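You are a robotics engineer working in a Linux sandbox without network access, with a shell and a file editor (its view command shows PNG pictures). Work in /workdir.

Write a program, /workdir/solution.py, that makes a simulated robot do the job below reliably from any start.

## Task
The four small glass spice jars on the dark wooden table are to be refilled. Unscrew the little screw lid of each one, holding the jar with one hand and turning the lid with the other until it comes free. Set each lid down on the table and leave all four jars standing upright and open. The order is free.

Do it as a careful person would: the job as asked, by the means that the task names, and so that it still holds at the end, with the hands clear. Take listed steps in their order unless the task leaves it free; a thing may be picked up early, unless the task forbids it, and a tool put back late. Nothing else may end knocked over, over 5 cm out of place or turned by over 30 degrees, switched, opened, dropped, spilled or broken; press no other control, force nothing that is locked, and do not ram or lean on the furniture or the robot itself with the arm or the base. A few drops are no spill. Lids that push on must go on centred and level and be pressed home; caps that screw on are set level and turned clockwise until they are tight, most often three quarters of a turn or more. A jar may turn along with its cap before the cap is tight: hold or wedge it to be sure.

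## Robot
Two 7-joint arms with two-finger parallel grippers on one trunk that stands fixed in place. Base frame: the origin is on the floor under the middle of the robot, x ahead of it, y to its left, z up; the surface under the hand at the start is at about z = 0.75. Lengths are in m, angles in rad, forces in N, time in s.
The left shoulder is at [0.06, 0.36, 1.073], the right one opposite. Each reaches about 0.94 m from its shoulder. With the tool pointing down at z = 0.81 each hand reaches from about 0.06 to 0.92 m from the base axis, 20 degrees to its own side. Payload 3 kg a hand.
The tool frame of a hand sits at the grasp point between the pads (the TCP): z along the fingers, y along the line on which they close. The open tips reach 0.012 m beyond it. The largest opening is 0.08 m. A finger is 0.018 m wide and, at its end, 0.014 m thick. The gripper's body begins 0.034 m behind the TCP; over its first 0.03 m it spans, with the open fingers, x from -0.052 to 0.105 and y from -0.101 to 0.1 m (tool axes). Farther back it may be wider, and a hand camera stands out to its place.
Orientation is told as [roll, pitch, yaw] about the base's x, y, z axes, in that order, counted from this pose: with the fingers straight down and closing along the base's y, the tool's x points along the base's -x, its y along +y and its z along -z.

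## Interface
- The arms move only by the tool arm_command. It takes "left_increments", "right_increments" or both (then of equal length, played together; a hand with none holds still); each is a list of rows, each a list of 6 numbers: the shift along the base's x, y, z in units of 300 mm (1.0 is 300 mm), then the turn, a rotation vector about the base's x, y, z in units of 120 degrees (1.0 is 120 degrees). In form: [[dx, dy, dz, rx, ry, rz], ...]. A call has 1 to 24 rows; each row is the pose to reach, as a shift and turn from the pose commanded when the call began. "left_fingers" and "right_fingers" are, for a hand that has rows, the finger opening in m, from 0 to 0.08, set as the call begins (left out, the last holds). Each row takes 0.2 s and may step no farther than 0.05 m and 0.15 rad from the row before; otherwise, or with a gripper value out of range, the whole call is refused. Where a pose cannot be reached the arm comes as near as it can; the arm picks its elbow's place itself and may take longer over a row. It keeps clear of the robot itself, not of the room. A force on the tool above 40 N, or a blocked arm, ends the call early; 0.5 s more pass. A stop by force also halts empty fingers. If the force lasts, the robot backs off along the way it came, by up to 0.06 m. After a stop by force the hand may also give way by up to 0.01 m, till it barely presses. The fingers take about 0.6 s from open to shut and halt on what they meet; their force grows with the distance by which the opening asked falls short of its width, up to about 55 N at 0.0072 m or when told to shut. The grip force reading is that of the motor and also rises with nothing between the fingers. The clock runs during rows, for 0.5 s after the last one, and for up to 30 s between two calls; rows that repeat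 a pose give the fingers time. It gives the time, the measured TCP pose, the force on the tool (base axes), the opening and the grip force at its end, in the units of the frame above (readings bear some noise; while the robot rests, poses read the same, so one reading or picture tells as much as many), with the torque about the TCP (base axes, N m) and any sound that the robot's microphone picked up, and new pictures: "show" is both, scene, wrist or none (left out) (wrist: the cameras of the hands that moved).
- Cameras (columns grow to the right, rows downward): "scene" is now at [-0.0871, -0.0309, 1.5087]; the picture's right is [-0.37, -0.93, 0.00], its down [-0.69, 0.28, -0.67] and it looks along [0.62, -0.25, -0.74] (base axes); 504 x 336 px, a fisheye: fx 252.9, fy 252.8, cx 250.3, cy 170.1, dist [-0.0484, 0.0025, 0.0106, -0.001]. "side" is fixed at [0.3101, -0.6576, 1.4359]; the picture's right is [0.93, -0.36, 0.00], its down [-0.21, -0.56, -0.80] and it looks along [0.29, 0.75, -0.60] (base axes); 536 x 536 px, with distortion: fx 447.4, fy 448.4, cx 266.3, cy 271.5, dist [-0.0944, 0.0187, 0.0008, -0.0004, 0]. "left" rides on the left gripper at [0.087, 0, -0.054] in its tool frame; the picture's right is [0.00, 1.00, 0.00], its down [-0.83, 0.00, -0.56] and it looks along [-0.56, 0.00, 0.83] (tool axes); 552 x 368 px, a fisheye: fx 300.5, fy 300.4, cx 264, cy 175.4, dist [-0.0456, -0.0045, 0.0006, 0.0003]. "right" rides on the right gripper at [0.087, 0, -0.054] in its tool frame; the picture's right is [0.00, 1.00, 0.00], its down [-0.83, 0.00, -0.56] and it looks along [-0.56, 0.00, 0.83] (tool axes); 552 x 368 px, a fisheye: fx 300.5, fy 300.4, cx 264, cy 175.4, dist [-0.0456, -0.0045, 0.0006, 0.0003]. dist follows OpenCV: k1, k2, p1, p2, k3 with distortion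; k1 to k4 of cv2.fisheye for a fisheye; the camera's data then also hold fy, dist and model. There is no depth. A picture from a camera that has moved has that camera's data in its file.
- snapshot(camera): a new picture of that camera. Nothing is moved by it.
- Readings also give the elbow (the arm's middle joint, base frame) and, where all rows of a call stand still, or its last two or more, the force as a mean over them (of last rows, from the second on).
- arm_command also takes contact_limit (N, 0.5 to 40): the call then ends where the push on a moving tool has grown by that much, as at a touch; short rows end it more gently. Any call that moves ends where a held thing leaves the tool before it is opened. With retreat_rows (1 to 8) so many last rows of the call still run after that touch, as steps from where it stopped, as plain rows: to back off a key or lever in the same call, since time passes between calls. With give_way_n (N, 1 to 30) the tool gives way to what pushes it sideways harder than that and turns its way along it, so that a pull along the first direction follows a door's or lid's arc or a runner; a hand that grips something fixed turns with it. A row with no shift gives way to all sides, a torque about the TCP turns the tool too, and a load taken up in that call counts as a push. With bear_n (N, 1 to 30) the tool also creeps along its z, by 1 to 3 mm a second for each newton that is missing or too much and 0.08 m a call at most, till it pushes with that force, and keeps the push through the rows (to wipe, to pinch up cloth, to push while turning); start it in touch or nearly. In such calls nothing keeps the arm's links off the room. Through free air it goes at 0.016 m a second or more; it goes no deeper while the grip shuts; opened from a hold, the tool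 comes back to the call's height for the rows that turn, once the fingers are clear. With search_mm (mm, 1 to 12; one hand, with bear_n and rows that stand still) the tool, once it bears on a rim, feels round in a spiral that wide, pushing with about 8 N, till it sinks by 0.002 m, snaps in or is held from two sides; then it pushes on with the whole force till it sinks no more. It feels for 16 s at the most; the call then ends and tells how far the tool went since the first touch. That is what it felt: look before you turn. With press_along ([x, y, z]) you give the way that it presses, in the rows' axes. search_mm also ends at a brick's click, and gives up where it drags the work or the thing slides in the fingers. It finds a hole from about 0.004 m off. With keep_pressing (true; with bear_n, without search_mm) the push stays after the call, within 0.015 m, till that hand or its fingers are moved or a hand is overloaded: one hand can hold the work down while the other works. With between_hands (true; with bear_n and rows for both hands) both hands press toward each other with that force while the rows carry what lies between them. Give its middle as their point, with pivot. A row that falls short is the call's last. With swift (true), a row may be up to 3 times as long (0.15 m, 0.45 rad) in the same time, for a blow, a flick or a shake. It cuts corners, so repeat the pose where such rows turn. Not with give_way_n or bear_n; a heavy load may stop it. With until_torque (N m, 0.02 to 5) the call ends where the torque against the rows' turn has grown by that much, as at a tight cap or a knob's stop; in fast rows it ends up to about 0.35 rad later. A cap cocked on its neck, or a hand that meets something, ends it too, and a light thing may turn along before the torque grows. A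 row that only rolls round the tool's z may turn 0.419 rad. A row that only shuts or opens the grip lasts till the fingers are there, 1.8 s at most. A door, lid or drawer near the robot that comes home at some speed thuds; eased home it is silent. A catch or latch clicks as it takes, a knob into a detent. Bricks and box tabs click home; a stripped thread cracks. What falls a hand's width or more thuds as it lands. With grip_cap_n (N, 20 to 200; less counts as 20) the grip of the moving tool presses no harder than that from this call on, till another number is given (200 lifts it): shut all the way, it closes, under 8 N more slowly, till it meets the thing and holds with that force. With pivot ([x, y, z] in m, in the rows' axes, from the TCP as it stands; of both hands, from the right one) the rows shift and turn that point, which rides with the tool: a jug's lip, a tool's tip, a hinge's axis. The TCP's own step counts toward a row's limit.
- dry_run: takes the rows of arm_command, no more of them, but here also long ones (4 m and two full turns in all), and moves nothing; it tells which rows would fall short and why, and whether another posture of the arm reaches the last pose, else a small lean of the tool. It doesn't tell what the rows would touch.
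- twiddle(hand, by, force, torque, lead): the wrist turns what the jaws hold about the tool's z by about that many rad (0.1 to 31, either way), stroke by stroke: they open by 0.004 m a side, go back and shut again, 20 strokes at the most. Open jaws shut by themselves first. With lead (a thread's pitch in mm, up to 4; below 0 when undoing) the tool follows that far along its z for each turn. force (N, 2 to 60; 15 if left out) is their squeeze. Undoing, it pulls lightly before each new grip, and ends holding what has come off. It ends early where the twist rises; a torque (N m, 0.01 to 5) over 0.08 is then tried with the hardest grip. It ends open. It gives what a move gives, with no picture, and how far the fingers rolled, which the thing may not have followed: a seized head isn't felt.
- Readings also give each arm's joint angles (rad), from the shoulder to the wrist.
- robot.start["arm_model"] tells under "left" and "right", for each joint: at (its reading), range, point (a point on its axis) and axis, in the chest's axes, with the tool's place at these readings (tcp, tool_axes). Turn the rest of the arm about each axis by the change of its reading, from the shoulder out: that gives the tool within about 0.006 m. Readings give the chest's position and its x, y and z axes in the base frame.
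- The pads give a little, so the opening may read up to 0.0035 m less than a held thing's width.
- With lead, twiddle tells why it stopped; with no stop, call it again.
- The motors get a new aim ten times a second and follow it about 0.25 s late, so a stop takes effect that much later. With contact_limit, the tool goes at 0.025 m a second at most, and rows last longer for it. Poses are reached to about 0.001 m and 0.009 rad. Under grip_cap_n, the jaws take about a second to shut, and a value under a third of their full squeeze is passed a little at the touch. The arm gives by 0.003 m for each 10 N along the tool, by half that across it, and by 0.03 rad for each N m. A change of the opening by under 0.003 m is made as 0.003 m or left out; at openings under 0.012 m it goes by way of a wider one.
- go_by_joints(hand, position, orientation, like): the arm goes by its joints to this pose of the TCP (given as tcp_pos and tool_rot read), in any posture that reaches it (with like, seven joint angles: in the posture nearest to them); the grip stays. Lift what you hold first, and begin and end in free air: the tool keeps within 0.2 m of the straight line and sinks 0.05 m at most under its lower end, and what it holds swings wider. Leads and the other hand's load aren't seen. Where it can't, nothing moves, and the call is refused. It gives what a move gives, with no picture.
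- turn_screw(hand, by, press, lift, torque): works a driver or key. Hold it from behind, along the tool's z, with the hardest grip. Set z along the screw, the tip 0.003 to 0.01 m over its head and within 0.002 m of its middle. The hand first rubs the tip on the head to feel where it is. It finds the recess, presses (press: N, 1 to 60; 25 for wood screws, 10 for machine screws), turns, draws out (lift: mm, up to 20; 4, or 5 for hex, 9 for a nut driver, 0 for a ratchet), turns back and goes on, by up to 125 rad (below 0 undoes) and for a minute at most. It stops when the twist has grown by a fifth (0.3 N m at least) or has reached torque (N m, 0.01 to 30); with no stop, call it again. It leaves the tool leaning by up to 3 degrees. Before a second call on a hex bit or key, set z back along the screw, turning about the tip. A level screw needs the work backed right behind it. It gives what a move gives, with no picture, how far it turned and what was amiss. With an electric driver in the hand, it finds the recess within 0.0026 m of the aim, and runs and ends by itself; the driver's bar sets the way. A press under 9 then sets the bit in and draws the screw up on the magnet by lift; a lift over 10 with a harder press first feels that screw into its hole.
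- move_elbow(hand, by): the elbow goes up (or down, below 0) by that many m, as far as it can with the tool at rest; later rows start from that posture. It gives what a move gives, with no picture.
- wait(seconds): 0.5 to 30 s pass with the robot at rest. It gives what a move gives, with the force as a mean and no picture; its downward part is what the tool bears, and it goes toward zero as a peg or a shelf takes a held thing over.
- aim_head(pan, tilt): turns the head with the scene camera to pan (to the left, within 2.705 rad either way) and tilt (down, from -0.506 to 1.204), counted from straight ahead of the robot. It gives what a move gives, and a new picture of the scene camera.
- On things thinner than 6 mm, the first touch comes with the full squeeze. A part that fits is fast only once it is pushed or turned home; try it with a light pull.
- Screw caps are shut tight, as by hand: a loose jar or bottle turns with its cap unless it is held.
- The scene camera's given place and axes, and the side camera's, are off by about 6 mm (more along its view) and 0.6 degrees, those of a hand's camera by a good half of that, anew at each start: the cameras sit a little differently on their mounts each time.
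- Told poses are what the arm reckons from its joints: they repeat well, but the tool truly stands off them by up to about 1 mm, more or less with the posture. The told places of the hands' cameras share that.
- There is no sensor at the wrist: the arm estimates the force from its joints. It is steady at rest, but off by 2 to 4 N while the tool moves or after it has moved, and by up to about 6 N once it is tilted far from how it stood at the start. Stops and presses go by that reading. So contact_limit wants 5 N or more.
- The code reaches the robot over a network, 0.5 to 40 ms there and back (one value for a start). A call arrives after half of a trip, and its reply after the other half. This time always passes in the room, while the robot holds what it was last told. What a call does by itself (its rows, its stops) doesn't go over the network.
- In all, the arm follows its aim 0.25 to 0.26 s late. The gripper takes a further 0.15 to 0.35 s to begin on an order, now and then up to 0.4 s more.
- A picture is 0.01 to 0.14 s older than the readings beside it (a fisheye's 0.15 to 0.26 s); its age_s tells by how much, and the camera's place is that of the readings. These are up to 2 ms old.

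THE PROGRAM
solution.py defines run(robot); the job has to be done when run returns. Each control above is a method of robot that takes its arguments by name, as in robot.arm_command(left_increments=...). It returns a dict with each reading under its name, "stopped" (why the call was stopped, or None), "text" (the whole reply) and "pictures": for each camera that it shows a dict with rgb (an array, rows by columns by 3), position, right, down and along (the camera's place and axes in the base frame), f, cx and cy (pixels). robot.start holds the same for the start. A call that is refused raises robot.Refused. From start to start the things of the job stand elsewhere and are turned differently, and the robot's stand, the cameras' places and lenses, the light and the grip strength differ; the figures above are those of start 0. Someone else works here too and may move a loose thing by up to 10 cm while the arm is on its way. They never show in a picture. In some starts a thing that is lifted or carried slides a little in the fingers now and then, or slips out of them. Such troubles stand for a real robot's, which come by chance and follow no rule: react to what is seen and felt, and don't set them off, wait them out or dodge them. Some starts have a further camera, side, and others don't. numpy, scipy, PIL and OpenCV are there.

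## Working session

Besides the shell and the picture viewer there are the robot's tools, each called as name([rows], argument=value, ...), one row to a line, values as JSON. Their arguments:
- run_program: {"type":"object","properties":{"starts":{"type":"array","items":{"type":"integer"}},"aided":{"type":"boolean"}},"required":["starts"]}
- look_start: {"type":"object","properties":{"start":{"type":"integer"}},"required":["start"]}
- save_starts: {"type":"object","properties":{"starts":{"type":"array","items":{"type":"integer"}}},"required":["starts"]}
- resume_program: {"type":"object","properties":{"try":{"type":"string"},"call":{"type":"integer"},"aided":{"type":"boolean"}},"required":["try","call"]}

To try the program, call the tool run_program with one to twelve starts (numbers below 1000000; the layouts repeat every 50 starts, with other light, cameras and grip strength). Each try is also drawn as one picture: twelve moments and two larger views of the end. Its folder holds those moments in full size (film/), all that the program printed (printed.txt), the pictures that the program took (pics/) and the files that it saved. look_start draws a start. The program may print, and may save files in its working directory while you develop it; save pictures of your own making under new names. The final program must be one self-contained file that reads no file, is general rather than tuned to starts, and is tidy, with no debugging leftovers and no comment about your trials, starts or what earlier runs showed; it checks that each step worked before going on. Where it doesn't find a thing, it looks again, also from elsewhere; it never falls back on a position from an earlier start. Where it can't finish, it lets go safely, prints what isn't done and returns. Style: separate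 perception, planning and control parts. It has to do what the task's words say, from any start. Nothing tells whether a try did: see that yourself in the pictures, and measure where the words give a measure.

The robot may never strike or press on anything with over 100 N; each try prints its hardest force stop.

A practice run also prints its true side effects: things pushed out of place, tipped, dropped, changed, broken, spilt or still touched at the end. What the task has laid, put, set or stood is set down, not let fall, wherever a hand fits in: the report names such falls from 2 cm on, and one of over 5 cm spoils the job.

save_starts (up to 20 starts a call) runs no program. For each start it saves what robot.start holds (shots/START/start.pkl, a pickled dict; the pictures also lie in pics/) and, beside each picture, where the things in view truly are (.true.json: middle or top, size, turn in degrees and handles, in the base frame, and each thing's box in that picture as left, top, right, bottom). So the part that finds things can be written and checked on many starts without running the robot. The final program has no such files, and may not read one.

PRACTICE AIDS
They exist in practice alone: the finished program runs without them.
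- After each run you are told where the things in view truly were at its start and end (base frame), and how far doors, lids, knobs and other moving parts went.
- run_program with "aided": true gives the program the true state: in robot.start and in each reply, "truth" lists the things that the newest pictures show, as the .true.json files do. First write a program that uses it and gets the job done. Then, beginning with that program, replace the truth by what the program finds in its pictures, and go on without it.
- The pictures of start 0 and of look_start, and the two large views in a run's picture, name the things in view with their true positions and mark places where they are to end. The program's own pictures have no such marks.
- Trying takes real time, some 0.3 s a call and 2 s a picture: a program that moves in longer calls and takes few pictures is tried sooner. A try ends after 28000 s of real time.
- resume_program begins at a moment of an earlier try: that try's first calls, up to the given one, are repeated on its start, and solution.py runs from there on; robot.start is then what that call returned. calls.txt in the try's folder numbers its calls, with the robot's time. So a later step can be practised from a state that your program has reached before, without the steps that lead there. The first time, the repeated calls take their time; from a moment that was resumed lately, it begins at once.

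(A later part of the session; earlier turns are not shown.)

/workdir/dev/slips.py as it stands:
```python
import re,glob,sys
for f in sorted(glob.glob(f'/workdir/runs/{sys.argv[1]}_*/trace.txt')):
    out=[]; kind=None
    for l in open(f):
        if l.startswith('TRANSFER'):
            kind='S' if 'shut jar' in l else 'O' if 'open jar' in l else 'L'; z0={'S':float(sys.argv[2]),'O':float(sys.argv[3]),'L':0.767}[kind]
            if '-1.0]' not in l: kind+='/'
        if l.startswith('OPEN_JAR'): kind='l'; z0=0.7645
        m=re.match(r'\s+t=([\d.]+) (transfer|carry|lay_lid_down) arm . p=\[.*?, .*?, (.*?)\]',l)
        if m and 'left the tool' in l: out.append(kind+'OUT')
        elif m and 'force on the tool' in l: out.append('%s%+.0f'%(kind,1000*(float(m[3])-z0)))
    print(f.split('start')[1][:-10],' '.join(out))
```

run_program(starts=[117,134,118,204,211,219,226,228,231,236], aided=true)

```text
start 117: the program ran to its end; ended at 727 s after 440 calls; force stops 0; side effects: none; picture: runs/016_start117/film.png
truly, at the start (base frame, m): spice jar middle [0.505, 0.385, 0.8], turned 86.0 degrees; spice jar middle [0.598, 0.035, 0.8], turned -2.0 degrees; spice jar middle [0.505, 0.18, 0.8], turned 137.0 degrees; spice jar middle [0.588, 0.238, 0.8], turned 166.0 degrees; pumpkin middle [0.421, 0.525, 0.837], turned -85.0 degrees; lid middle [0.505, 0.385, 0.844], turned 86.0 degrees; lid middle [0.598, 0.035, 0.844], turned -2.0 degrees; lid middle [0.505, 0.18, 0.844], turned 137.0 degrees; lid middle [0.588, 0.238, 0.844], turned 166.0 degrees; quince middle [0.768, 0.502, 0.797], turned -50.0 degrees; quince middle [0.759, 0.599, 0.797], turned 122.0 degrees; quince middle [0.775, 0.408, 0.797], turned -152.0 degrees; walnut middle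 [0.817, -0.026, 0.771], turned -175.0 degrees; walnut middle [0.811, 0.057, 0.772], turned -92.0 degrees; walnut middle [0.833, -0.071, 0.771], turned 34.0 degrees; quince crate middle [0.818, 0.459, 0.8], turned -85.0 degrees
truly, at the end (base frame, m): spice jar middle [0.512, 0.358, 0.8], turned 84.0 degrees; spice jar middle [0.598, 0.035, 0.8], turned -3.0 degrees; spice jar middle [0.505, 0.18, 0.8], turned 138.0 degrees; spice jar middle [0.598, 0.23, 0.8], turned 165.0 degrees
All four jars stand open, and their lids lie on the table.

start 134: the program ran to its end; ended at 695 s after 404 calls; force stops 0; side effects: none; picture: runs/016_start134/film.png
truly, at the start (base frame, m): spice jar middle [0.553, 0.056, 0.8], turned 176.0 degrees; spice jar middle [0.62, 0.165, 0.8], turned -108.0 degrees; spice jar middle [0.687, 0.481, 0.8], turned 62.0 degrees; spice jar middle [0.693, 0.324, 0.8], turned 143.0 degrees; lid middle [0.553, 0.056, 0.844], turned 176.0 degrees; lid middle [0.62, 0.165, 0.844], turned -108.0 degrees; pumpkin middle [0.503, 0.484, 0.837], turned -85.0 degrees; lid middle [0.687, 0.481, 0.844], turned 62.0 degrees; lid middle [0.693, 0.324, 0.844], turned 143.0 degrees; walnut middle [0.889, 0.012, 0.772], turned -93.0 degrees; walnut middle [0.895, -0.07, 0.771], turned -176.0 degrees; walnut middle [0.906, 0.055, 0.771], turned -74.0 degrees; walnut middle [0.931, 0.013, 0.771], turned -166.0 degrees; walnut middle [0.929, -0.038, 0.771], turned 33.0 degrees; walnut middle [0.91, -0.116, 0.771], turned 34.0 degrees; walnut crate middle [0.952, -0.002, 0.785], turned -85.0 degrees
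truly, at the end (base frame, m): spice jar middle [0.553, 0.056, 0.8], turned -175.0 degrees; spice jar middle [0.623, 0.166, 0.8], turned -108.0 degrees; spice jar middle [0.685, 0.484, 0.8], turned 57.0 degrees; spice jar middle [0.692, 0.327, 0.8], turned 142.0 degrees
All four jars stand open, and their lids lie on the table.

start 118: the program ran to its end; ended at 671 s after 400 calls; force stops 0; side effects: none; picture: runs/016_start118/film.png
truly, at the start (base frame, m): spice jar middle [0.567, 0.115, 0.8], turned -165.0 degrees; spice jar middle [0.67, 0.077, 0.8], turned 42.0 degrees; spice jar middle [0.511, 0.261, 0.8], turned -64.0 degrees; spice jar middle [0.768, 0.07, 0.8], turned 95.0 degrees; lid middle [0.511, 0.261, 0.844], turned -64.0 degrees; lid middle [0.567, 0.115, 0.844], turned -165.0 degrees; pumpkin middle [0.52, 0.48, 0.837], turned -88.0 degrees; lid middle [0.67, 0.077, 0.844], turned 42.0 degrees; lid middle [0.768, 0.07, 0.844], turned 95.0 degrees; walnut middle [0.883, -0.093, 0.771], turned -178.0 degrees; walnut middle [0.897, -0.139, 0.771], turned 31.0 degrees; walnut middle [0.882, -0.01, 0.772], turned -96.0 degrees; walnut middle [0.919, -0.062, 0.771], turned 30.0 degrees; quince middle [0.867, 0.343, 0.797], turned -155.0 degrees; walnut middle [0.901, 0.032, 0.771], turned -77.0 degrees; quince middle [0.871, 0.247, 0.795], turned -171.0 degrees
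truly, at the end (base frame, m): spice jar middle [0.567, 0.114, 0.8], turned -165.0 degrees; spice jar middle [0.67, 0.076, 0.8], turned 41.0 degrees; spice jar middle [0.512, 0.28, 0.8], turned -67.0 degrees; spice jar middle [0.766, 0.07, 0.8], turned 97.0 degrees
Looking again, because the lid slid out of the left hand.
All four jars stand open, and their lids lie on the table.

start 204: the program ran to its end; ended at 499 s after 303 calls; force stops 0; side effects: none; picture: runs/016_start204/film.png
truly, at the start (base frame, m): spice jar middle [0.423, 0.156, 0.8], turned 55.0 degrees; spice jar middle [0.413, -0.16, 0.8], turned -173.0 degrees; spice jar middle [0.529, 0.237, 0.8], turned -120.0 degrees; spice jar middle [0.536, 0.062, 0.8], turned 98.0 degrees; lid middle [0.529, 0.237, 0.844], turned -120.0 degrees; pumpkin middle [0.547, 0.471, 0.837], turned -92.0 degrees; lid middle [0.413, -0.16, 0.844], turned -173.0 degrees; lid middle [0.423, 0.156, 0.844], turned 55.0 degrees; walnut middle [0.884, -0.171, 0.771], turned 27.0 degrees; walnut middle [0.873, -0.124, 0.771], turned 178.0 degrees; lid middle [0.536, 0.062, 0.844], turned 98.0 degrees; walnut middle [0.877, -0.041, 0.772], turned -99.0 degrees; walnut middle [0.928, -0.141, 0.771], turned -173.0 degrees; walnut middle [0.911, -0.095, 0.771], turned 27.0 degrees; quince middle [0.885, 0.312, 0.797], turned -159.0 degrees; quince middle [0.889, 0.406, 0.797], turned -57.0 degrees
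truly, at the end (base frame, m): spice jar middle [0.422, 0.156, 0.8], turned 54.0 degrees; spice jar middle [0.413, -0.161, 0.8], turned -173.0 degrees; spice jar middle [0.536, 0.242, 0.8], turned -115.0 degrees; spice jar middle [0.536, 0.062, 0.8], turned 99.0 degrees
All four jars stand open, and their lids lie on the table.

start 211: the program ran to its end; ended at 534 s after 323 calls; force stops 0; side effects: none; picture: runs/016_start211/film.png
truly, at the start (base frame, m): spice jar middle [0.366, 0.01, 0.8], turned 46.0 degrees; spice jar middle [0.59, -0.235, 0.8], turned 171.0 degrees; spice jar middle [0.567, -0.006, 0.8], turned -48.0 degrees; spice jar middle [0.753, -0.332, 0.8], turned 173.0 degrees; lid middle [0.567, -0.006, 0.844], turned -48.0 degrees; lid middle [0.59, -0.235, 0.844], turned 171.0 degrees; quince middle [0.849, 0.173, 0.795], turned -175.0 degrees; quince middle [0.85, 0.269, 0.797], turned -158.0 degrees; lid middle [0.366, 0.01, 0.844], turned 46.0 degrees; pumpkin middle [0.512, 0.426, 0.837], turned -92.0 degrees; quince middle [0.854, 0.363, 0.797], turned -56.0 degrees; quince middle [0.941, 0.169, 0.797], turned -23.0 degrees; walnut middle [0.866, -0.044, 0.771], turned -80.0 degrees; quince crate middle [0.899, 0.314, 0.8], turned -92.0 degrees; quince middle [0.943, 0.265, 0.799], turned 44.0 degrees; walnut middle [0.844, -0.085, 0.772], turned -99.0 degrees
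truly, at the end (base frame, m): spice jar middle [0.365, 0.01, 0.8], turned 55.0 degrees; spice jar middle [0.589, -0.236, 0.8], turned 172.0 degrees; spice jar middle [0.567, -0.005, 0.8], turned -45.0 degrees; spice jar middle [0.754, -0.331, 0.8], turned 165.0 degrees; pumpkin middle [0.512, 0.426, 0.837], turned -92.0 degrees
All four jars stand open, and their lids lie on the table.

start 219: the program ran to its end; ended at 478 s after 297 calls; force stops 0; side effects: none; picture: runs/016_start219/film.png
truly, at the start (base frame, m): spice jar middle [0.398, 0.178, 0.8], turned -100.0 degrees; spice jar middle [0.397, -0.019, 0.8], turned 76.0 degrees; spice jar middle [0.547, 0.175, 0.8], turned 123.0 degrees; spice jar middle [0.886, -0.165, 0.8], turned 143.0 degrees; lid middle [0.547, 0.175, 0.844], turned 123.0 degrees; lid middle [0.398, 0.178, 0.844], turned -100.0 degrees; lid middle [0.397, -0.019, 0.844], turned 76.0 degrees; quince middle [0.8, 0.306, 0.795], turned -166.0 degrees; quince middle [0.787, 0.401, 0.797], turned -150.0 degrees; pumpkin middle [0.429, 0.506, 0.837], turned -83.0 degrees; lid middle [0.886, -0.165, 0.844], turned 143.0 degrees; quince middle [0.776, 0.495, 0.797], turned -48.0 degrees; quince middle [0.892, 0.316, 0.797], turned -14.0 degrees; quince crate middle [0.828, 0.454, 0.8], turned -83.0 degrees; walnut middle [0.861, -0.076, 0.771], turned 36.0 degrees; quince middle [0.879, 0.412, 0.799], turned 53.0 degrees
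truly, at the end (base frame, m): spice jar middle [0.397, 0.177, 0.8], turned -96.0 degrees; spice jar middle [0.397, -0.021, 0.8], turned 84.0 degrees; spice jar middle [0.547, 0.175, 0.8], turned 124.0 degrees; spice jar middle [0.886, -0.187, 0.8], turned 142.0 degrees
All four jars stand open, and their lids lie on the table.

start 226: the program ran to its end; ended at 620 s after 351 calls; force stops 1, the hardest at 40 N; side effects: none; picture: runs/016_start226/film.png
truly, at the start (base frame, m): spice jar middle [0.556, -0.056, 0.8], turned -73.0 degrees; spice jar middle [0.46, 0.099, 0.8], turned 147.0 degrees; spice jar middle [0.663, 0.068, 0.8], turned -18.0 degrees; spice jar middle [0.553, 0.079, 0.8], turned -25.0 degrees; pumpkin middle [0.514, 0.35, 0.837], turned -97.0 degrees; lid middle [0.556, -0.056, 0.844], turned -73.0 degrees; lid middle [0.663, 0.068, 0.844], turned -18.0 degrees; lid middle [0.553, 0.079, 0.844], turned -25.0 degrees; lid middle [0.46, 0.099, 0.844], turned 147.0 degrees; quince middle [0.849, 0.256, 0.797], turned -62.0 degrees; quince middle [0.837, 0.163, 0.797], turned -164.0 degrees; quince middle [0.861, 0.353, 0.797], turned 110.0 degrees; walnut middle [0.788, -0.271, 0.771], turned 173.0 degrees; walnut middle [0.799, -0.189, 0.772], turned -104.0 degrees; walnut middle [0.795, -0.319, 0.771], turned 22.0 degrees; walnut middle [0.829, -0.245, 0.771], turned 22.0 degrees
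truly, at the end (base frame, m): spice jar middle [0.554, -0.056, 0.8], turned -65.0 degrees; spice jar middle [0.46, 0.099, 0.8], turned 146.0 degrees; spice jar middle [0.666, 0.067, 0.8], turned -15.0 degrees; spice jar middle [0.552, 0.078, 0.8], turned -25.0 degrees; pumpkin middle [0.514, 0.35, 0.837], turned -97.0 degrees
All four jars stand open, and their lids lie on the table.

start 228: the program ran to its end; ended at 495 s after 297 calls; force stops 0; side effects: none; picture: runs/016_start228/film.png
truly, at the start (base frame, m): spice jar middle [0.398, -0.226, 0.8], turned 100.0 degrees; spice jar middle [0.598, -0.177, 0.8], turned -32.0 degrees; spice jar middle [0.517, 0.139, 0.8], turned 118.0 degrees; spice jar middle [0.764, -0.33, 0.8], turned -135.0 degrees; lid middle [0.517, 0.139, 0.844], turned 118.0 degrees; lid middle [0.398, -0.226, 0.844], turned 100.0 degrees; lid middle [0.598, -0.177, 0.844], turned -32.0 degrees; lid middle [0.764, -0.33, 0.844], turned -135.0 degrees
truly, at the end (base frame, m): spice jar middle [0.398, -0.226, 0.8], turned 99.0 degrees; spice jar middle [0.6, -0.179, 0.8], turned -31.0 degrees; spice jar middle [0.517, 0.139, 0.8], turned 118.0 degrees; spice jar middle [0.765, -0.315, 0.8], turned -135.0 degrees
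All four jars stand open, and their lids lie on the table.

start 231: the program ran to its end; ended at 508 s after 305 calls; force stops 0; side effects: none; picture: runs/016_start231/film.png
truly, at the start (base frame, m): spice jar middle [0.612, 0.235, 0.8], turned 150.0 degrees; spice jar middle [0.692, -0.133, 0.8], turned 114.0 degrees; spice jar middle [0.465, 0.21, 0.8], turned -154.0 degrees; spice jar middle [0.647, 0.001, 0.8], turned -104.0 degrees; lid middle [0.465, 0.21, 0.844], turned -154.0 degrees; lid middle [0.692, -0.133, 0.844], turned 114.0 degrees; lid middle [0.612, 0.235, 0.844], turned 150.0 degrees; lid middle [0.647, 0.001, 0.844], turned -104.0 degrees; pumpkin middle [0.538, 0.454, 0.837], turned -88.0 degrees
truly, at the end (base frame, m): spice jar middle [0.613, 0.234, 0.8], turned 151.0 degrees; spice jar middle [0.692, -0.133, 0.8], turned 115.0 degrees; spice jar middle [0.465, 0.209, 0.8], turned -153.0 degrees; spice jar middle [0.647, 0.001, 0.8], turned -104.0 degrees
All four jars stand open, and their lids lie on the table.

start 236: the program ran to its end; ended at 531 s after 321 calls; force stops 0; side effects: none; picture: runs/016_start236/film.png
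truly, at the start (base frame, m): spice jar middle [0.465, -0.033, 0.8], turned -128.0 degrees; spice jar middle [0.571, -0.036, 0.8], turned 164.0 degrees; spice jar middle [0.529, 0.245, 0.8], turned -59.0 degrees; spice jar middle [0.683, -0.168, 0.8], turned -180.0 degrees; lid middle [0.529, 0.245, 0.844], turned -59.0 degrees; lid middle [0.683, -0.168, 0.844], turned -180.0 degrees; lid middle [0.571, -0.036, 0.844], turned 164.0 degrees; lid middle [0.465, -0.033, 0.844], turned -128.0 degrees; pumpkin middle [0.478, 0.445, 0.837], turned -88.0 degrees; quince middle [0.825, 0.308, 0.797], turned -155.0 degrees; quince middle [0.823, 0.402, 0.797], turned -53.0 degrees; quince middle [0.83, 0.212, 0.795], turned -171.0 degrees; quince crate middle [0.871, 0.356, 0.8], turned -88.0 degrees; quince middle [0.82, 0.499, 0.797], turned 119.0 degrees; walnut middle [0.856, -0.174, 0.771], turned 31.0 degrees; quince middle [0.918, 0.31, 0.799], turned 48.0 degrees
truly, at the end (base frame, m): spice jar middle [0.465, -0.033, 0.8], turned -126.0 degrees; spice jar middle [0.573, -0.037, 0.8], turned 164.0 degrees; spice jar middle [0.529, 0.216, 0.8], turned -58.0 degrees; spice jar middle [0.654, -0.169, 0.8], turned -180.0 degrees; pumpkin middle [0.478, 0.445, 0.837], turned -88.0 degrees
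All four jars stand open, and their lids lie on the table.
```

```bash
cd /workdir/dev && grep -B4 -A5 "passed its limit" ../runs/016_start226/trace.txt | cut -c1-200; python3 slips.py 016 0.847 0.847 | sed -E 's/ [SOlL]\/?[-+][01]\b//g'; grep -h "^TRANSFER" ../runs/016_*/trace.txt | grep -v "lift 0.007"; grep -h -o "P\[\[.*\]\] " ../runs/016_*/trace.txt | uniq -c | tr -d '\n'; echo; for f in ../runs/016_*/trace.txt; do echo -n "$(grep -c 'survey arm' $f)/$(grep -c '^SURVEY' $f) "; done
```

```text
    t=193.4 lid_lifts arm r p=[0.4385, -0.3603, 0.8509] F=[2.5, -1.3, -4.4] Tz=0.01 w=0.0384 oF=[5.6, 5.4, -0.3] ow=0.0421  
LID_LIFTS False
    t=195.9 unscrew arm r p=[0.4385, -0.3602, 0.8496] F=[0.6, 1.3, 0.3] Tz=0.01 w=0.0564 oF=[7.3, 4.3, -1.8] ow=0.0421  
    t=198.7 unscrew arm r p=[0.4383, -0.3604, 0.8502] F=[-0.7, -1.4, -0.9] Tz=-0.04 w=0.0564 oF=[7.8, 2.7, -2.6] ow=0.0421  
    t=199.7 unscrew arm r p=[0.4386, -0.3605, 0.8504] F=[-0.5, -1.4, -1.4] Tz=-0.12 w=0.0483 oF=[7.3, 3.1, -3.3] ow=0.0421 stopped in row 1 (right hand): the force on the tool passed its limit at 40 N
    t=201.2 unscrew arm r p=[0.4387, -0.3606, 0.8505] F=[-0.5, -1.2, 0.1] Tz=-0.23 w=0.0384 oF=[5.9, 3.2, -3.6] ow=0.0421  
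    t=203.9 unscrew arm r p=[0.4386, -0.3611, 0.8513] F=[-2.4, -0.8, 0.4] Tz=-0.12 w=0.0384 oF=[7.3, 1.9, -3.6] ow=0.0421  
    t=205.0 lid_lifts arm r p=[0.4385, -0.3608, 0.8543] F=[-1.5, -2.8, -8.3] Tz=-0.1 w=0.0384 oF=[6.9, 4.6, 2.2] ow=0.0421  
    t=205.8 lid_lifts arm r p=[0.4385, -0.3608, 0.8514] F=[-2.5, -1.4, -1.4] Tz=-0.03 w=0.0384 oF=[8.2, 4.4, -3.1] ow=0.0421  
LID_LIFTS False
117 S/+7 S/+7 O/+7 O+4 O+8
118 lOUT O+8
134 O+8
204
211 O+7 O+2 O+2 O+2
219
226
228
231
236
TRANSFER left open jar lift 0.032 [0.562, 0.242] -> [0.687, 0.483] z-axis [0.0, 0.0, -1.0]
     15 P[[0.42, 0.54, 0.12]]      13 P[[0.52, 0.49, 0.11]]      14 P[[0.5, 0.48, 0.11]]       9 P[[0.52, 0.46, 0.11]]       1 P[[0.53, 0.42, 0.11]]       9 P[[0.5, 0.41, 0.11]]       9 P[[0.43, 0.51, 0.11]]      11 P[[0.51, 0.36, 0.11]]       9 P[[0.52, 0.49, 0.11]]       9 P[[0.54, 0.46, 0.11]]      11 P[[0.47, 0.45, 0.11]] 
12/15 2/13 0/14 4/9 0/10 0/9 0/11 0/9 0/9 0/11 
```

```bash
cd /workdir/dev; ls; wc -l p*.py; cat p0_head.py; cat p7_job.py
```

```text
a.txt
b.txt
bak1
base.py
build.sh
camlib.py
common.py
crops.py
data.py
dbg.py
e1.py
e2.py
e3.py
e4.py
e5.py
e6.py
e7.py
ed.py
feas.py
fit.pkl
kin.py
kin0.py
lib.py
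m_left.png
m_scene.png
m_side.png
mkopen.py
mont.py
open.pkl
p0_head.py
p1_view.py
p2_lids.py
p3_table.py
p4_things.py
p5_plan.py
p6_control.py
p7_job.py
room.py
show.py
slips.py
t.png
t1.png
t_cal.py
t_crop.py
t_fit.py
t_look.py
t_m.py
t_o2.py
t_o3.py
t_open.py
t_plan.py
t_sp.py
t_sv.py
t_table.py
t_wall.py
t_why.py
tp.sh
  252 p0_head.py
   70 p1_view.py
  286 p2_lids.py
   86 p3_table.py
   69 p4_things.py
  391 p5_plan.py
  140 p6_control.py
  272 p7_job.py
 1566 total
"""Unscrew the four spice jars and set their lids down on the table.

One hand, held level with its camera up, grips a jar where it stands. The other hand, leaning
away from it, turns the lid in strokes until a light pull lifts it, and sets it down nearby.
A jar that both hands cannot get at is first moved to a place where they can.

Parts: models of the things and the robot, perception, planning, control, the job.
"""
import contextlib
import functools
import heapq
import itertools
from dataclasses import dataclass, field, replace

import cv2
import numpy as np
from scipy import ndimage, optimize
from scipy.spatial.transform import Rotation

# ======================================================================================
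# Models of the things and of the robot
# ======================================================================================

HANDS = ("left", "right")
OTHER = {"left": "right", "right": "left"}
SIDE = {"left": 1.0, "right": -1.0}
UP = np.array([0.0, 0.0, 1.0])

TABLE_Z = 0.75
JAR_COUNT = 4
JAR_RADIUS = 0.0215
JAR_TOP = TABLE_Z + 0.103
NECK_RADIUS = 0.017
RIM_TOP = TABLE_Z + 0.0995
SPICE_TOP = TABLE_Z + 0.065
LID_RADIUS = 0.0195
LID_HEIGHT = 0.018
LAID_LID_TOP = TABLE_Z + LID_HEIGHT
CRATE_TOP = TABLE_Z + 0.105
PUMPKIN_TOP = TABLE_Z + 0.18
IN_PLACE = 0.036

FULL_OPENING = 0.08
FINGERS_DOWN = np.diag([-1.0, 1.0, -1.0])


@dataclass(frozen=True)
class Kind:
    """A kind of thing: the height of the disc that it shows from above, and how it is taken from above."""
    name: str
    top: float
    grip_z: float
    grip_radius: float


SHUT_JAR = Kind("shut jar", JAR_TOP, JAR_TOP - 0.006, LID_RADIUS)
OPEN_JAR = Kind("open jar", SPICE_TOP, JAR_TOP - 0.006, NECK_RADIUS)
LID = Kind("lid", LAID_LID_TOP, LAID_LID_TOP - 0.001, LID_RADIUS)


def turn(axis, angle):
    """Rotation matrices about the x (0), y (1) or z (2) axis."""
    angle = np.asarray(angle, float)
    i, j = (axis + 1) % 3, (axis + 2) % 3
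    matrix = np.zeros(angle.shape + (3, 3))
    matrix[..., axis, axis] = 1.0
    matrix[..., i, i] = matrix[..., j, j] = np.cos(angle)
    matrix[..., j, i] = np.sin(angle)
    matrix[..., i, j] = -np.sin(angle)
    return matrix


def attitude(heading, lean=0.0, roll=0.0):
    """Tool axes with the fingers swung up from straight down by `lean`, toward `heading` (degrees)."""
    heading, lean, roll = np.radians([heading, lean, roll])
    return turn(2, heading) @ turn(1, -lean) @ FINGERS_DOWN @ turn(2, roll)


def direction(heading):
    return np.array([np.cos(np.radians(heading)), np.sin(np.radians(heading)), 0.0])


def at_height(xy, z):
    xy = np.asarray(xy, float)[..., :2]
    return np.concatenate([xy, np.full(xy.shape[:-1] + (1,), z)], axis=-1)


def distance(a, b):
    return np.linalg.norm(np.asarray(a)[..., :2] - np.asarray(b)[..., :2], axis=-1)


def sphere_row(start, end, radius, count):
    return np.column_stack([np.linspace(start, end, count), np.full(count, radius)])


def hand_spheres(opening):
    """The gripper as spheres (x, y, z, radius) in the tool frame."""
    parts = [sphere_row([0, -0.08, -0.065], [0, 0.08, -0.065], 0.024, 9),
             sphere_row([0, -0.075, -0.09], [0, 0.075, -0.09], 0.028, 7),
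             sphere_row([0, -0.07, -0.128], [0, 0.07, -0.128], 0.027, 5),
             sphere_row([-0.039, 0, -0.052], [-0.039, 0, -0.072], 0.017, 3),
             sphere_row([0.04, 0, -0.091], [0.07, 0, -0.078], 0.008, 3),
             sphere_row([0.093, 0, -0.066], [0.093, 0, -0.066], 0.02, 1)]
    for side in (-1, 1):
        pad = opening / 2
        parts += [sphere_row([side * 0.009, -0.09, -0.047], [side * 0.009, 0.09, -0.047], 0.013, 11),
                  sphere_row([0, side * (pad + 0.006), 0.003], [0, side * (pad + 0.006), -0.005], 0.011, 2),
                  sphere_row([0, side * (pad + 0.014), -0.017], [0, side * (pad + 0.015), -0.03], 0.013, 2)]
    return np.vstack(parts)


def place_hand(position, axes, opening):
    spheres = hand_spheres(opening)
    return np.column_stack([position + spheres[:, :3] @ axes.T, spheres[:, 3]])


class Arm:
    """Kinematics and shape of one arm. Points are given for the arm stretched straight up."""

    ELBOW = np.array([0.0825, 0.0, 0.316])
    WRIST = np.array([0.0, 0.0, 0.7])
    TOOL = np.array([-0.088, 0.0, 0.907])
    PIVOTS = (np.zeros(3), np.zeros(3), np.zeros(3), ELBOW, WRIST, WRIST, TOOL)
    AXES = (2, 1, 2, 1, 2, 1, 2)
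    LINKS = {
        0: np.vstack([sphere_row([0, 0, -0.28], [0, 0, -0.06], 0.07, 4),
                      sphere_row([0, -0.065, 0], [0, 0.065, 0], 0.064, 3)]),
        2: np.vstack([sphere_row([0, 0, 0.08], [0, 0, 0.24], 0.062, 4),
                      sphere_row([0.04, 0, 0.28], [0.04, 0, 0.28], 0.065, 1)]),
        3: np.vstack([sphere_row([0.0825, -0.055, 0.316], [0.0825, 0.055, 0.316], 0.06, 3),
                      sphere_row([0.04, 0, 0.36], [0, 0, 0.41], 0.064, 2)]),
        4: np.vstack([sphere_row([0, 0, 0.45], [0, 0.01, 0.52], 0.058, 3),
                      sphere_row([0, 0.055, 0.56], [0, 0.09, 0.64], 0.04, 3),
                      sphere_row([0, 0.04, 0.7], [0, 0.075, 0.7], 0.056, 2)]),
        5: np.vstack([sphere_row([0, 0, 0.7], [-0.045, 0, 0.69], 0.053, 2),
                      sphere_row([-0.088, 0, 0.66], [-0.088, 0, 0.78], 0.047, 6)]),
    }
    UPPER_ARM = slice(0, 12)
    WRIST_AND_HAND = slice(23, None)
    MOVING = slice(7, None)

    def __init__(self, start, hand):
        model = start["arm_model"][hand]
        self.shoulder = np.add(model["point"][0], start["chest position"])
        self.limits = np.array(model["range"])
        self.mirror = np.sign(model["axis"][0][2])
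        self.signs = np.where(np.array(self.AXES) == 2, self.mirror, 1.0)

    def frames(self, joints):
        joints = np.atleast_2d(joints) * self.signs
        axes = np.tile(np.eye(3), (len(joints), 1, 1))
        origin = np.tile(self.shoulder, (len(joints), 1))
        frames = []
        for pivot, axis, angle in zip(self.PIVOTS, self.AXES, joints.T):
            step = turn(axis, angle)
            origin = origin + np.einsum("nij,nj->ni", axes, pivot - step @ pivot)
            axes = axes @ step
            frames.append((axes, origin))
        return frames

    def tool(self, joints):
        axes, origin = self.frames(joints)[-1]
        return axes @ self.TOOL + origin, axes

    def spheres(self, joints, opening=FULL_OPENING):
        """Spheres (posture, sphere, xyzr) that cover the arm and its hand."""
        frames = self.frames(joints)
        links = {k: spheres * [1, self.mirror, 1, 1] for k, spheres in self.LINKS.items()}
        links[6] = hand_spheres(opening) + np.append(self.TOOL, 0)
        parts = []
        for k, spheres in links.items():
            axes, origin = frames[k]
            centres = spheres[:, :3] @ axes.transpose(0, 2, 1) + origin[:, None]
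            radii = np.broadcast_to(spheres[:, 3:], centres.shape[:2] + (1,))
            parts.append(np.concatenate([centres, radii], axis=2))
        return np.concatenate(parts, axis=1)

    def margin(self, joints):
        """How far a posture is from the nearest joint limit, or from a stretched elbow."""
        to_limit = np.minimum(joints - self.limits[:, 0], self.limits[:, 1] - joints).min(-1)
        return np.minimum(to_limit, joints[..., 3] - 0.55)

    def postures(self, position, axes, samples=120):
        """Postures that reach a tool pose, in closed form for a sweep of the last joint."""
        q7 = np.linspace(*self.limits[6], samples) * self.signs[6]
        link6 = axes @ turn(2, -q7)
        wrist = position + link6 @ (self.WRIST - self.TOOL)
        reach = np.einsum("nji,nj->ni", link6, self.shoulder - wrist)
        forearm = self.WRIST - self.ELBOW
        upper, fore = np.linalg.norm(self.ELBOW), np.linalg.norm(forearm)
        cosine = (upper ** 2 + fore ** 2 - (reach ** 2).sum(1)) / (2 * upper * fore)
        q4 = (np.pi - np.arccos(np.clip(cosine, -1, 1))
              + np.arctan2(self.ELBOW[0], self.ELBOW[2]) + np.arctan2(self.ELBOW[0], forearm[2]))
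        bent = turn(1, -q4) @ -self.ELBOW - forearm
        sine = -reach[:, 1] / bent[:, 0]
        valid = (np.abs(cosine) < 1) & (np.abs(sine) < 1)
        found = []
        for q5 in (np.arcsin(np.clip(sine, -1, 1)), np.pi - np.arcsin(np.clip(sine, -1, 1))):
            q6 = np.arctan2(bent[:, 0] * np.cos(q5), bent[:, 2]) - np.arctan2(reach[:, 0], reach[:, 2])
            link3 = link6 @ turn(1, -q6) @ turn(2, -q5) @ turn(1, -q4)
            for s in (1, -1):
                q1 = np.arctan2(s * link3[:, 1, 2], s * link3[:, 0, 2])
                q2 = s * np.arccos(np.clip(link3[:, 2, 2], -1, 1))
                q3 = np.arctan2(s * link3[:, 2, 1], -s * link3[:, 2, 0])
                found.append((np.column_stack([q1, q2, q3, q4, q5, q6, q7]) * self.signs)[valid])
        middle = self.limits.mean(1)
        joints = (np.vstack(found) - middle + np.pi) % (2 * np.pi) - np.pi + middle
        return joints[self.margin(joints) > 0]

    def step_toward(self, joints, position, axes):
        """One damped least-squares step of several postures toward a pose, and the error before it."""
        frames = self.frames(joints)
        tool_axes, origin = frames[-1]
        tool = tool_axes @ self.TOOL + origin
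        twist = Rotation.from_matrix(axes @ tool_axes.transpose(0, 2, 1)).as_rotvec()
        error = np.hstack([position - tool, 0.3 * twist])
        jacobian = np.empty((len(joints), 6, 7))
        for k, (link_axes, link_origin) in enumerate(frames):
            axis = link_axes[:, :, self.AXES[k]] * self.signs[k]
            jacobian[:, :3, k] = np.cross(axis, tool - link_axes @ self.PIVOTS[k] - link_origin)
            jacobian[:, 3:, k] = 0.3 * axis
        transposed = jacobian.transpose(0, 2, 1)
        weights = np.linalg.solve(jacobian @ transposed + 1e-4 * np.eye(6), error[..., None])
        return joints + (transposed @ weights)[..., 0], np.linalg.norm(error, axis=1)

    def follow(self, joints, poses):
        """Postures (start, pose, joint) along poses when the joints move least, and which starts keep up."""
        joints = np.atleast_2d(joints)
        path, keeps_up = [], np.ones(len(joints), bool)
        for position, axes in poses:
            before = joints
            for _ in range(3):
                joints, error = self.step_toward(joints, position, axes)
            keeps_up &= (error < 0.002) & (np.abs(joints - before).max(1) < 0.6)
            path.append(joints)
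        return np.stack(path, axis=1), keeps_up


def between(start, end, step=0.04, angle_step=0.25):
    """Poses along the straight way from one pose to another, without the first."""
    shift = end[0] - start[0]
    twist = Rotation.from_matrix(end[1] @ start[1].T).as_rotvec()
    count = int(np.ceil(max(np.linalg.norm(shift) / step, np.linalg.norm(twist) / angle_step, 1)))
    return [(start[0] + shift * k / count, Rotation.from_rotvec(twist * k / count).as_matrix() @ start[1])
            for k in range(1, count + 1)]


def along(poses, step=0.04, angle_step=0.25):
    """Poses along the straight ways that join several poses, without the first."""
    return [pose for start, end in zip(poses, poses[1:]) for pose in between(start, end, step, angle_step)]


# ======================================================================================
# The job
# ======================================================================================

class Job:
    """Looks at the table, does one thing, and looks again, until nothing is left to do."""

    REST = {hand: (np.array([0.4, 0.33 * SIDE[hand], 1.23]), attitude(-18.0 * SIDE[hand])) for hand in HANDS}
    LOOKOUTS = {hand: [(np.array([0.42, 0.12 * side, 1.1]), attitude(35.0 * side)),
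                       (np.array([0.58, 0.25 * side, 1.12]), attitude(-90.0 * side))] for hand, side in SIDE.items()}
    MOST_ROUNDS = 40
    MOST_FAILURES = 5
    MOST_STROKES = 12

    def __init__(self, robot):
        self.body = Body(robot)
        self.calibration = Calibration()
        self.inventory = Inventory()
        self.table = self.planner = None

    # ---- looking ----

    def view(self, camera):
        spheres = self.body.spheres()
        above_jars = spheres[spheres[:, 2] + spheres[:, 3] > JAR_TOP]
        return View(camera, self.body.picture(camera), above_jars, self.calibration.errors[camera])

    def room(self):
        jars, lids = ([thing.place for thing in self.inventory.of(*kinds)] for kinds in ([SHUT_JAR, OPEN_JAR], [LID]))
        return Room(self.table, jars, lids, NO_SPHERES)

    def tour(self, hand, poses, look):
        """Take a hand to those of the poses that are free, look from each, and bring it back to rest."""
        room = self.planner.with_other_at_rest(self.room(), hand)
        try:
            for pose in poses:
                if self.planner.can_follow(hand, self.body.joints(hand), [pose], room):
                    self.body.go(hand, [pose], 0.04)
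                    self.body.settle()
                    look()
        finally:
            self.rest(hand)

    def survey(self):
        """Find what is on the table, with both hands at rest; if something is missed, from other places too."""
        def take_stock():
            self.inventory.update(find_things(views, self.table, self.calibration.tolerance()), self.calibration)

        self.body.settle()
        views = [self.view(camera) for camera in HANDS + ("scene",)]
        self.table = self.table or Table(views)
        self.table.follow_pumpkin(views[-1])
        take_stock()
        for hand in HANDS:
            if not self.inventory.all_seen():
                self.tour(hand, self.LOOKOUTS[hand], lambda: views.append(self.view(hand)))
                take_stock()

    def sight(self, hand, thing, tolerance):
        sighting = sight_again(self.view(hand), thing.kind.top, thing.place, tolerance)
        if sighting is None:
            raise Trouble(f"the {hand} camera does not show {thing}")
        return sighting

    def look_closer(self, hand, thing):
        """Check with a hand's camera that a thing is still at its place, and note the place more exactly."""
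        self.body.settle()
        if not thing.lid_may_sit_askew():
            thing.place = self.sight(hand, thing, 0.012).place()
        elif fit_jar([self.view(hand)], thing.place, 0.004)[1] < 0.48:
            raise Trouble(f"the {hand} camera does not show the glass of {thing}")

    def calibrate(self, hand):
        """Look at one shut jar from several sides, which tells how the hand's camera sits on its mount."""
        jars = [jar for jar in self.inventory.of(SHUT_JAR) if jar.track]
        if not jars:
            raise Trouble("no shut jar is in sight")
        jar = min(jars, key=lambda jar: distance(jar.place, [0.5, 0.1 * SIDE[hand]]) + jar.failures)
        poses = [(at_height(jar.place, JAR_TOP + 0.12), attitude(heading * SIDE[hand])) for heading in (20, -50, -120)]
        with self.counting_failures(jar):
            self.tour(hand, poses, lambda: jar.track.append(self.sight(hand, jar, 0.018)))
        self.calibration.learn([jar.track for jar in jars])

    # ---- acting ----

    def rest(self, hand):
        self.body.swing(hand, self.REST[hand], self.planner.resting[hand])

    @contextlib.contextmanager
    def at_work(self, reach, opening):
        """Bring a hand over its work; afterwards, whatever happened, let go and take it back to rest."""
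        hand = reach.hand
        try:
            self.body.open(hand, opening)
            self.body.swing(hand, reach.poses[0], reach.postures[0])
            yield hand
        finally:
            self.body.let_go(hand, opening)
            position, axes = self.body.aims[hand]
            if position[2] < HOVER_Z - 0.01:
                self.body.go(hand, [(at_height(position, HOVER_Z), axes)], 0.02)
            self.rest(hand)

    def open_jar(self, jar, plan):
        with self.at_work(plan.holder, HOLD_OPENING) as holder:
            self.hold_jar(holder, jar, plan.heading)
            with self.at_work(plan.turner, LID_OPENING) as turner:
                jar.lid_in_doubt = True
                self.unscrew(turner, jar.place, plan.heading)
                self.lay_lid_down(turner, plan.reserved)
                jar.kind, jar.lid_in_doubt = OPEN_JAR, False
                self.inventory.things.append(Thing(LID, self.body.pose(turner)[0][:2], set_down=True))

    def hold_jar(self, hand, jar, heading):
        (above, axes), _, _ = hold_poses(jar.place, heading)
        self.body.go(hand, [(at_height(above, JAR_TOP + 0.075), axes)])
        for stage in (1, 2):
            self.look_closer(hand, jar)
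            self.body.feel_way(hand, [hold_poses(jar.place, heading)[stage]])
        self.body.grip(hand, JAR_RADIUS)
        if not jar.lid_may_sit_askew():
            self.look_closer(hand, jar)

    def unscrew(self, hand, xy, heading):
        """Turn the lid stroke by stroke, until a light pull lifts it."""
        _, above, begin, end = turn_poses(xy, heading)
        self.body.go(hand, [above], 0.02)
        self.body.feel_way(hand, [begin])
        for stroke in range(self.MOST_STROKES):
            self.body.grip(hand, LID_RADIUS)
            if stroke == 0 and self.lid_lifts(hand):
                return
            self.body.go(hand, [(end[0] + 0.0012 * UP, end[1])])
            if not self.body.holds(OTHER[hand], JAR_RADIUS):
                raise Trouble("the jar is no longer held")
            if self.lid_lifts(hand):
                return
            self.body.open(hand, LID_OPENING)
            self.body.go(hand, [begin])
        raise Trouble("the lid did not come free")

    def lid_lifts(self, hand):
        """Pull lightly on the lid. If the thread holds it back, ease off again."""
        position, axes = self.body.aims[hand]

        def height_and_tension():
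            return np.array([self.body.pose(hand)[0][2], (self.body.force(OTHER[hand]) - self.body.force(hand))[2] / 2])

        before = height_and_tension()
        self.body.go(hand, [(position + 0.005 * UP, axes)], 0.002)
        rise, tension = height_and_tension() - before
        self.body.check_load(hand, LID)
        if rise > 0.0035 and tension < 3.0:
            return True
        self.body.go(hand, [(position, axes)])
        return False

    def lay_lid_down(self, hand, reserved):
        """Take the freed lid to a place on the table; if it can't be set down there, to another."""
        holder = OTHER[hand]
        room = self.room().beside(self.body.arms[holder], self.body.joints(holder), 2 * JAR_RADIUS)
        with self.body.carrying(hand, LID):
            for _ in range(3):
                way = self.planner.lid_way(hand, self.body.joints(hand), room, reserved)
                if way is None:
                    break
                try:
                    self.body.go(hand, way[:1], 0.008)
                    self.body.go(hand, way[1:2], 0.02)
                    self.body.feel_way(hand, way[2:])
                    self.body.set_down(hand, LID)
                    return
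                except Trouble:
                    self.body.check_load(hand, LID)
                    room.lids.append(way[-1][0][:2])
            raise Trouble("there is no place for the lid")

    def transfer(self, thing, plan):
        with self.at_work(plan.reach, LID_OPENING) as hand:
            self.take_from_above(hand, thing, plan.reach.poses[0][1])
            thing.moves.append(plan)
            thing.moved_at = self.body.state["time"]
            try:
                self.carry(hand, thing.kind, plan)
            finally:
                thing.place = self.body.pose(hand)[0][:2]
            thing.set_down = True

    def take_from_above(self, hand, thing, axes):
        camera_dip = max(-axes[2, 0], 0.0)
        self.body.go(hand, [(at_height(thing.place, thing.kind.grip_z + 0.11 - 0.06 * camera_dip), axes)], 0.02)
        self.look_closer(hand, thing)
        self.body.feel_way(hand, [(at_height(thing.place, thing.kind.grip_z + rise), axes) for rise in (0.04, 0.0)])
        self.body.grip(hand, thing.kind.grip_radius)

    def carry(self, hand, kind, plan):
        """Carry a load along its route, resting it now and then. If it has slid, it stays there to be taken anew."""
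        axes, z = plan.reach.poses[0][1], kind.grip_z + plan.lift
        legs = np.array_split(plan.route[1:], 1 + (len(plan.route) - 2) // 6 if plan.lift == LOW_LIFT else 1)
        with self.body.carrying(hand, kind):
            for leg in legs:
                self.body.go(hand, [(at_height(self.body.aims[hand][0], z), axes)], 0.005)
                self.body.go(hand, [(at_height(xy, z), axes) for xy in leg], 0.012)
                if self.body.set_down(hand, kind) > 0.004:
                    return

    # ---- deciding ----

    @staticmethod
    @contextlib.contextmanager
    def counting_failures(thing):
        thing.failures += 1
        yield
        thing.failures = 0

    def carry_out(self, thing, plan):
        with self.counting_failures(thing):
            (self.open_jar if isinstance(plan, Opening) else self.transfer)(thing, plan)

    def attempt(self, step, *arguments):
        """Do a step and look at the table afresh. Tells whether the step went through."""
        try:
            step(*arguments)
            return True
        except Trouble as trouble:
            print(f"Looking again, because {trouble}.")
            return False
        finally:
            self.survey()

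    def prepare(self):
        for hand in HANDS:
            self.body.go(hand, [self.REST[hand]], 0.04)
        self.body.call("aim_head", pan=0.0, tilt=0.85)
        self.planner = Planner(self.body.arms, {hand: self.body.joints(hand) for hand in HANDS})
        self.survey()
        for hand in HANDS:
            any(self.attempt(self.calibrate, hand) for _ in range(3))

    def work(self):
        self.prepare()
        for _ in range(self.MOST_ROUNDS):
            things = [thing for thing in self.inventory.things if thing.track and thing.failures < self.MOST_FAILURES]
            step = next(self.planner.steps(things, self.room()), None)
            if step is None:
                break
            self.attempt(self.carry_out, *step)

    def shortfalls(self):
        """What the latest survey shows as not done."""
        for kind, things in ((SHUT_JAR, "jars"), (LID, "lids")):
            if self.inventory.missing(kind):
                yield f"{self.inventory.missing(kind)} of the {things} could not be found"
        for thing in self.inventory.things:
            if not thing.track:
                yield f"{thing} is no longer seen"
            elif thing.kind is SHUT_JAR:
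                yield f"{thing} has not been opened"
            elif thing.is_away():
                yield f"{thing} has not been put back"
            elif thing.kind is LID and not thing.set_down:
                yield f"{thing} lies where it fell"


def run(robot):
    job = Job(robot)
    try:
        job.work()
    except Trouble as trouble:
        print(f"Stopped, because {trouble}.")
    shortfalls = "; ".join(job.shortfalls())
    print(f"Not done: {shortfalls}." if shortfalls else "All four jars stand open, and their lids lie on the table.")
```

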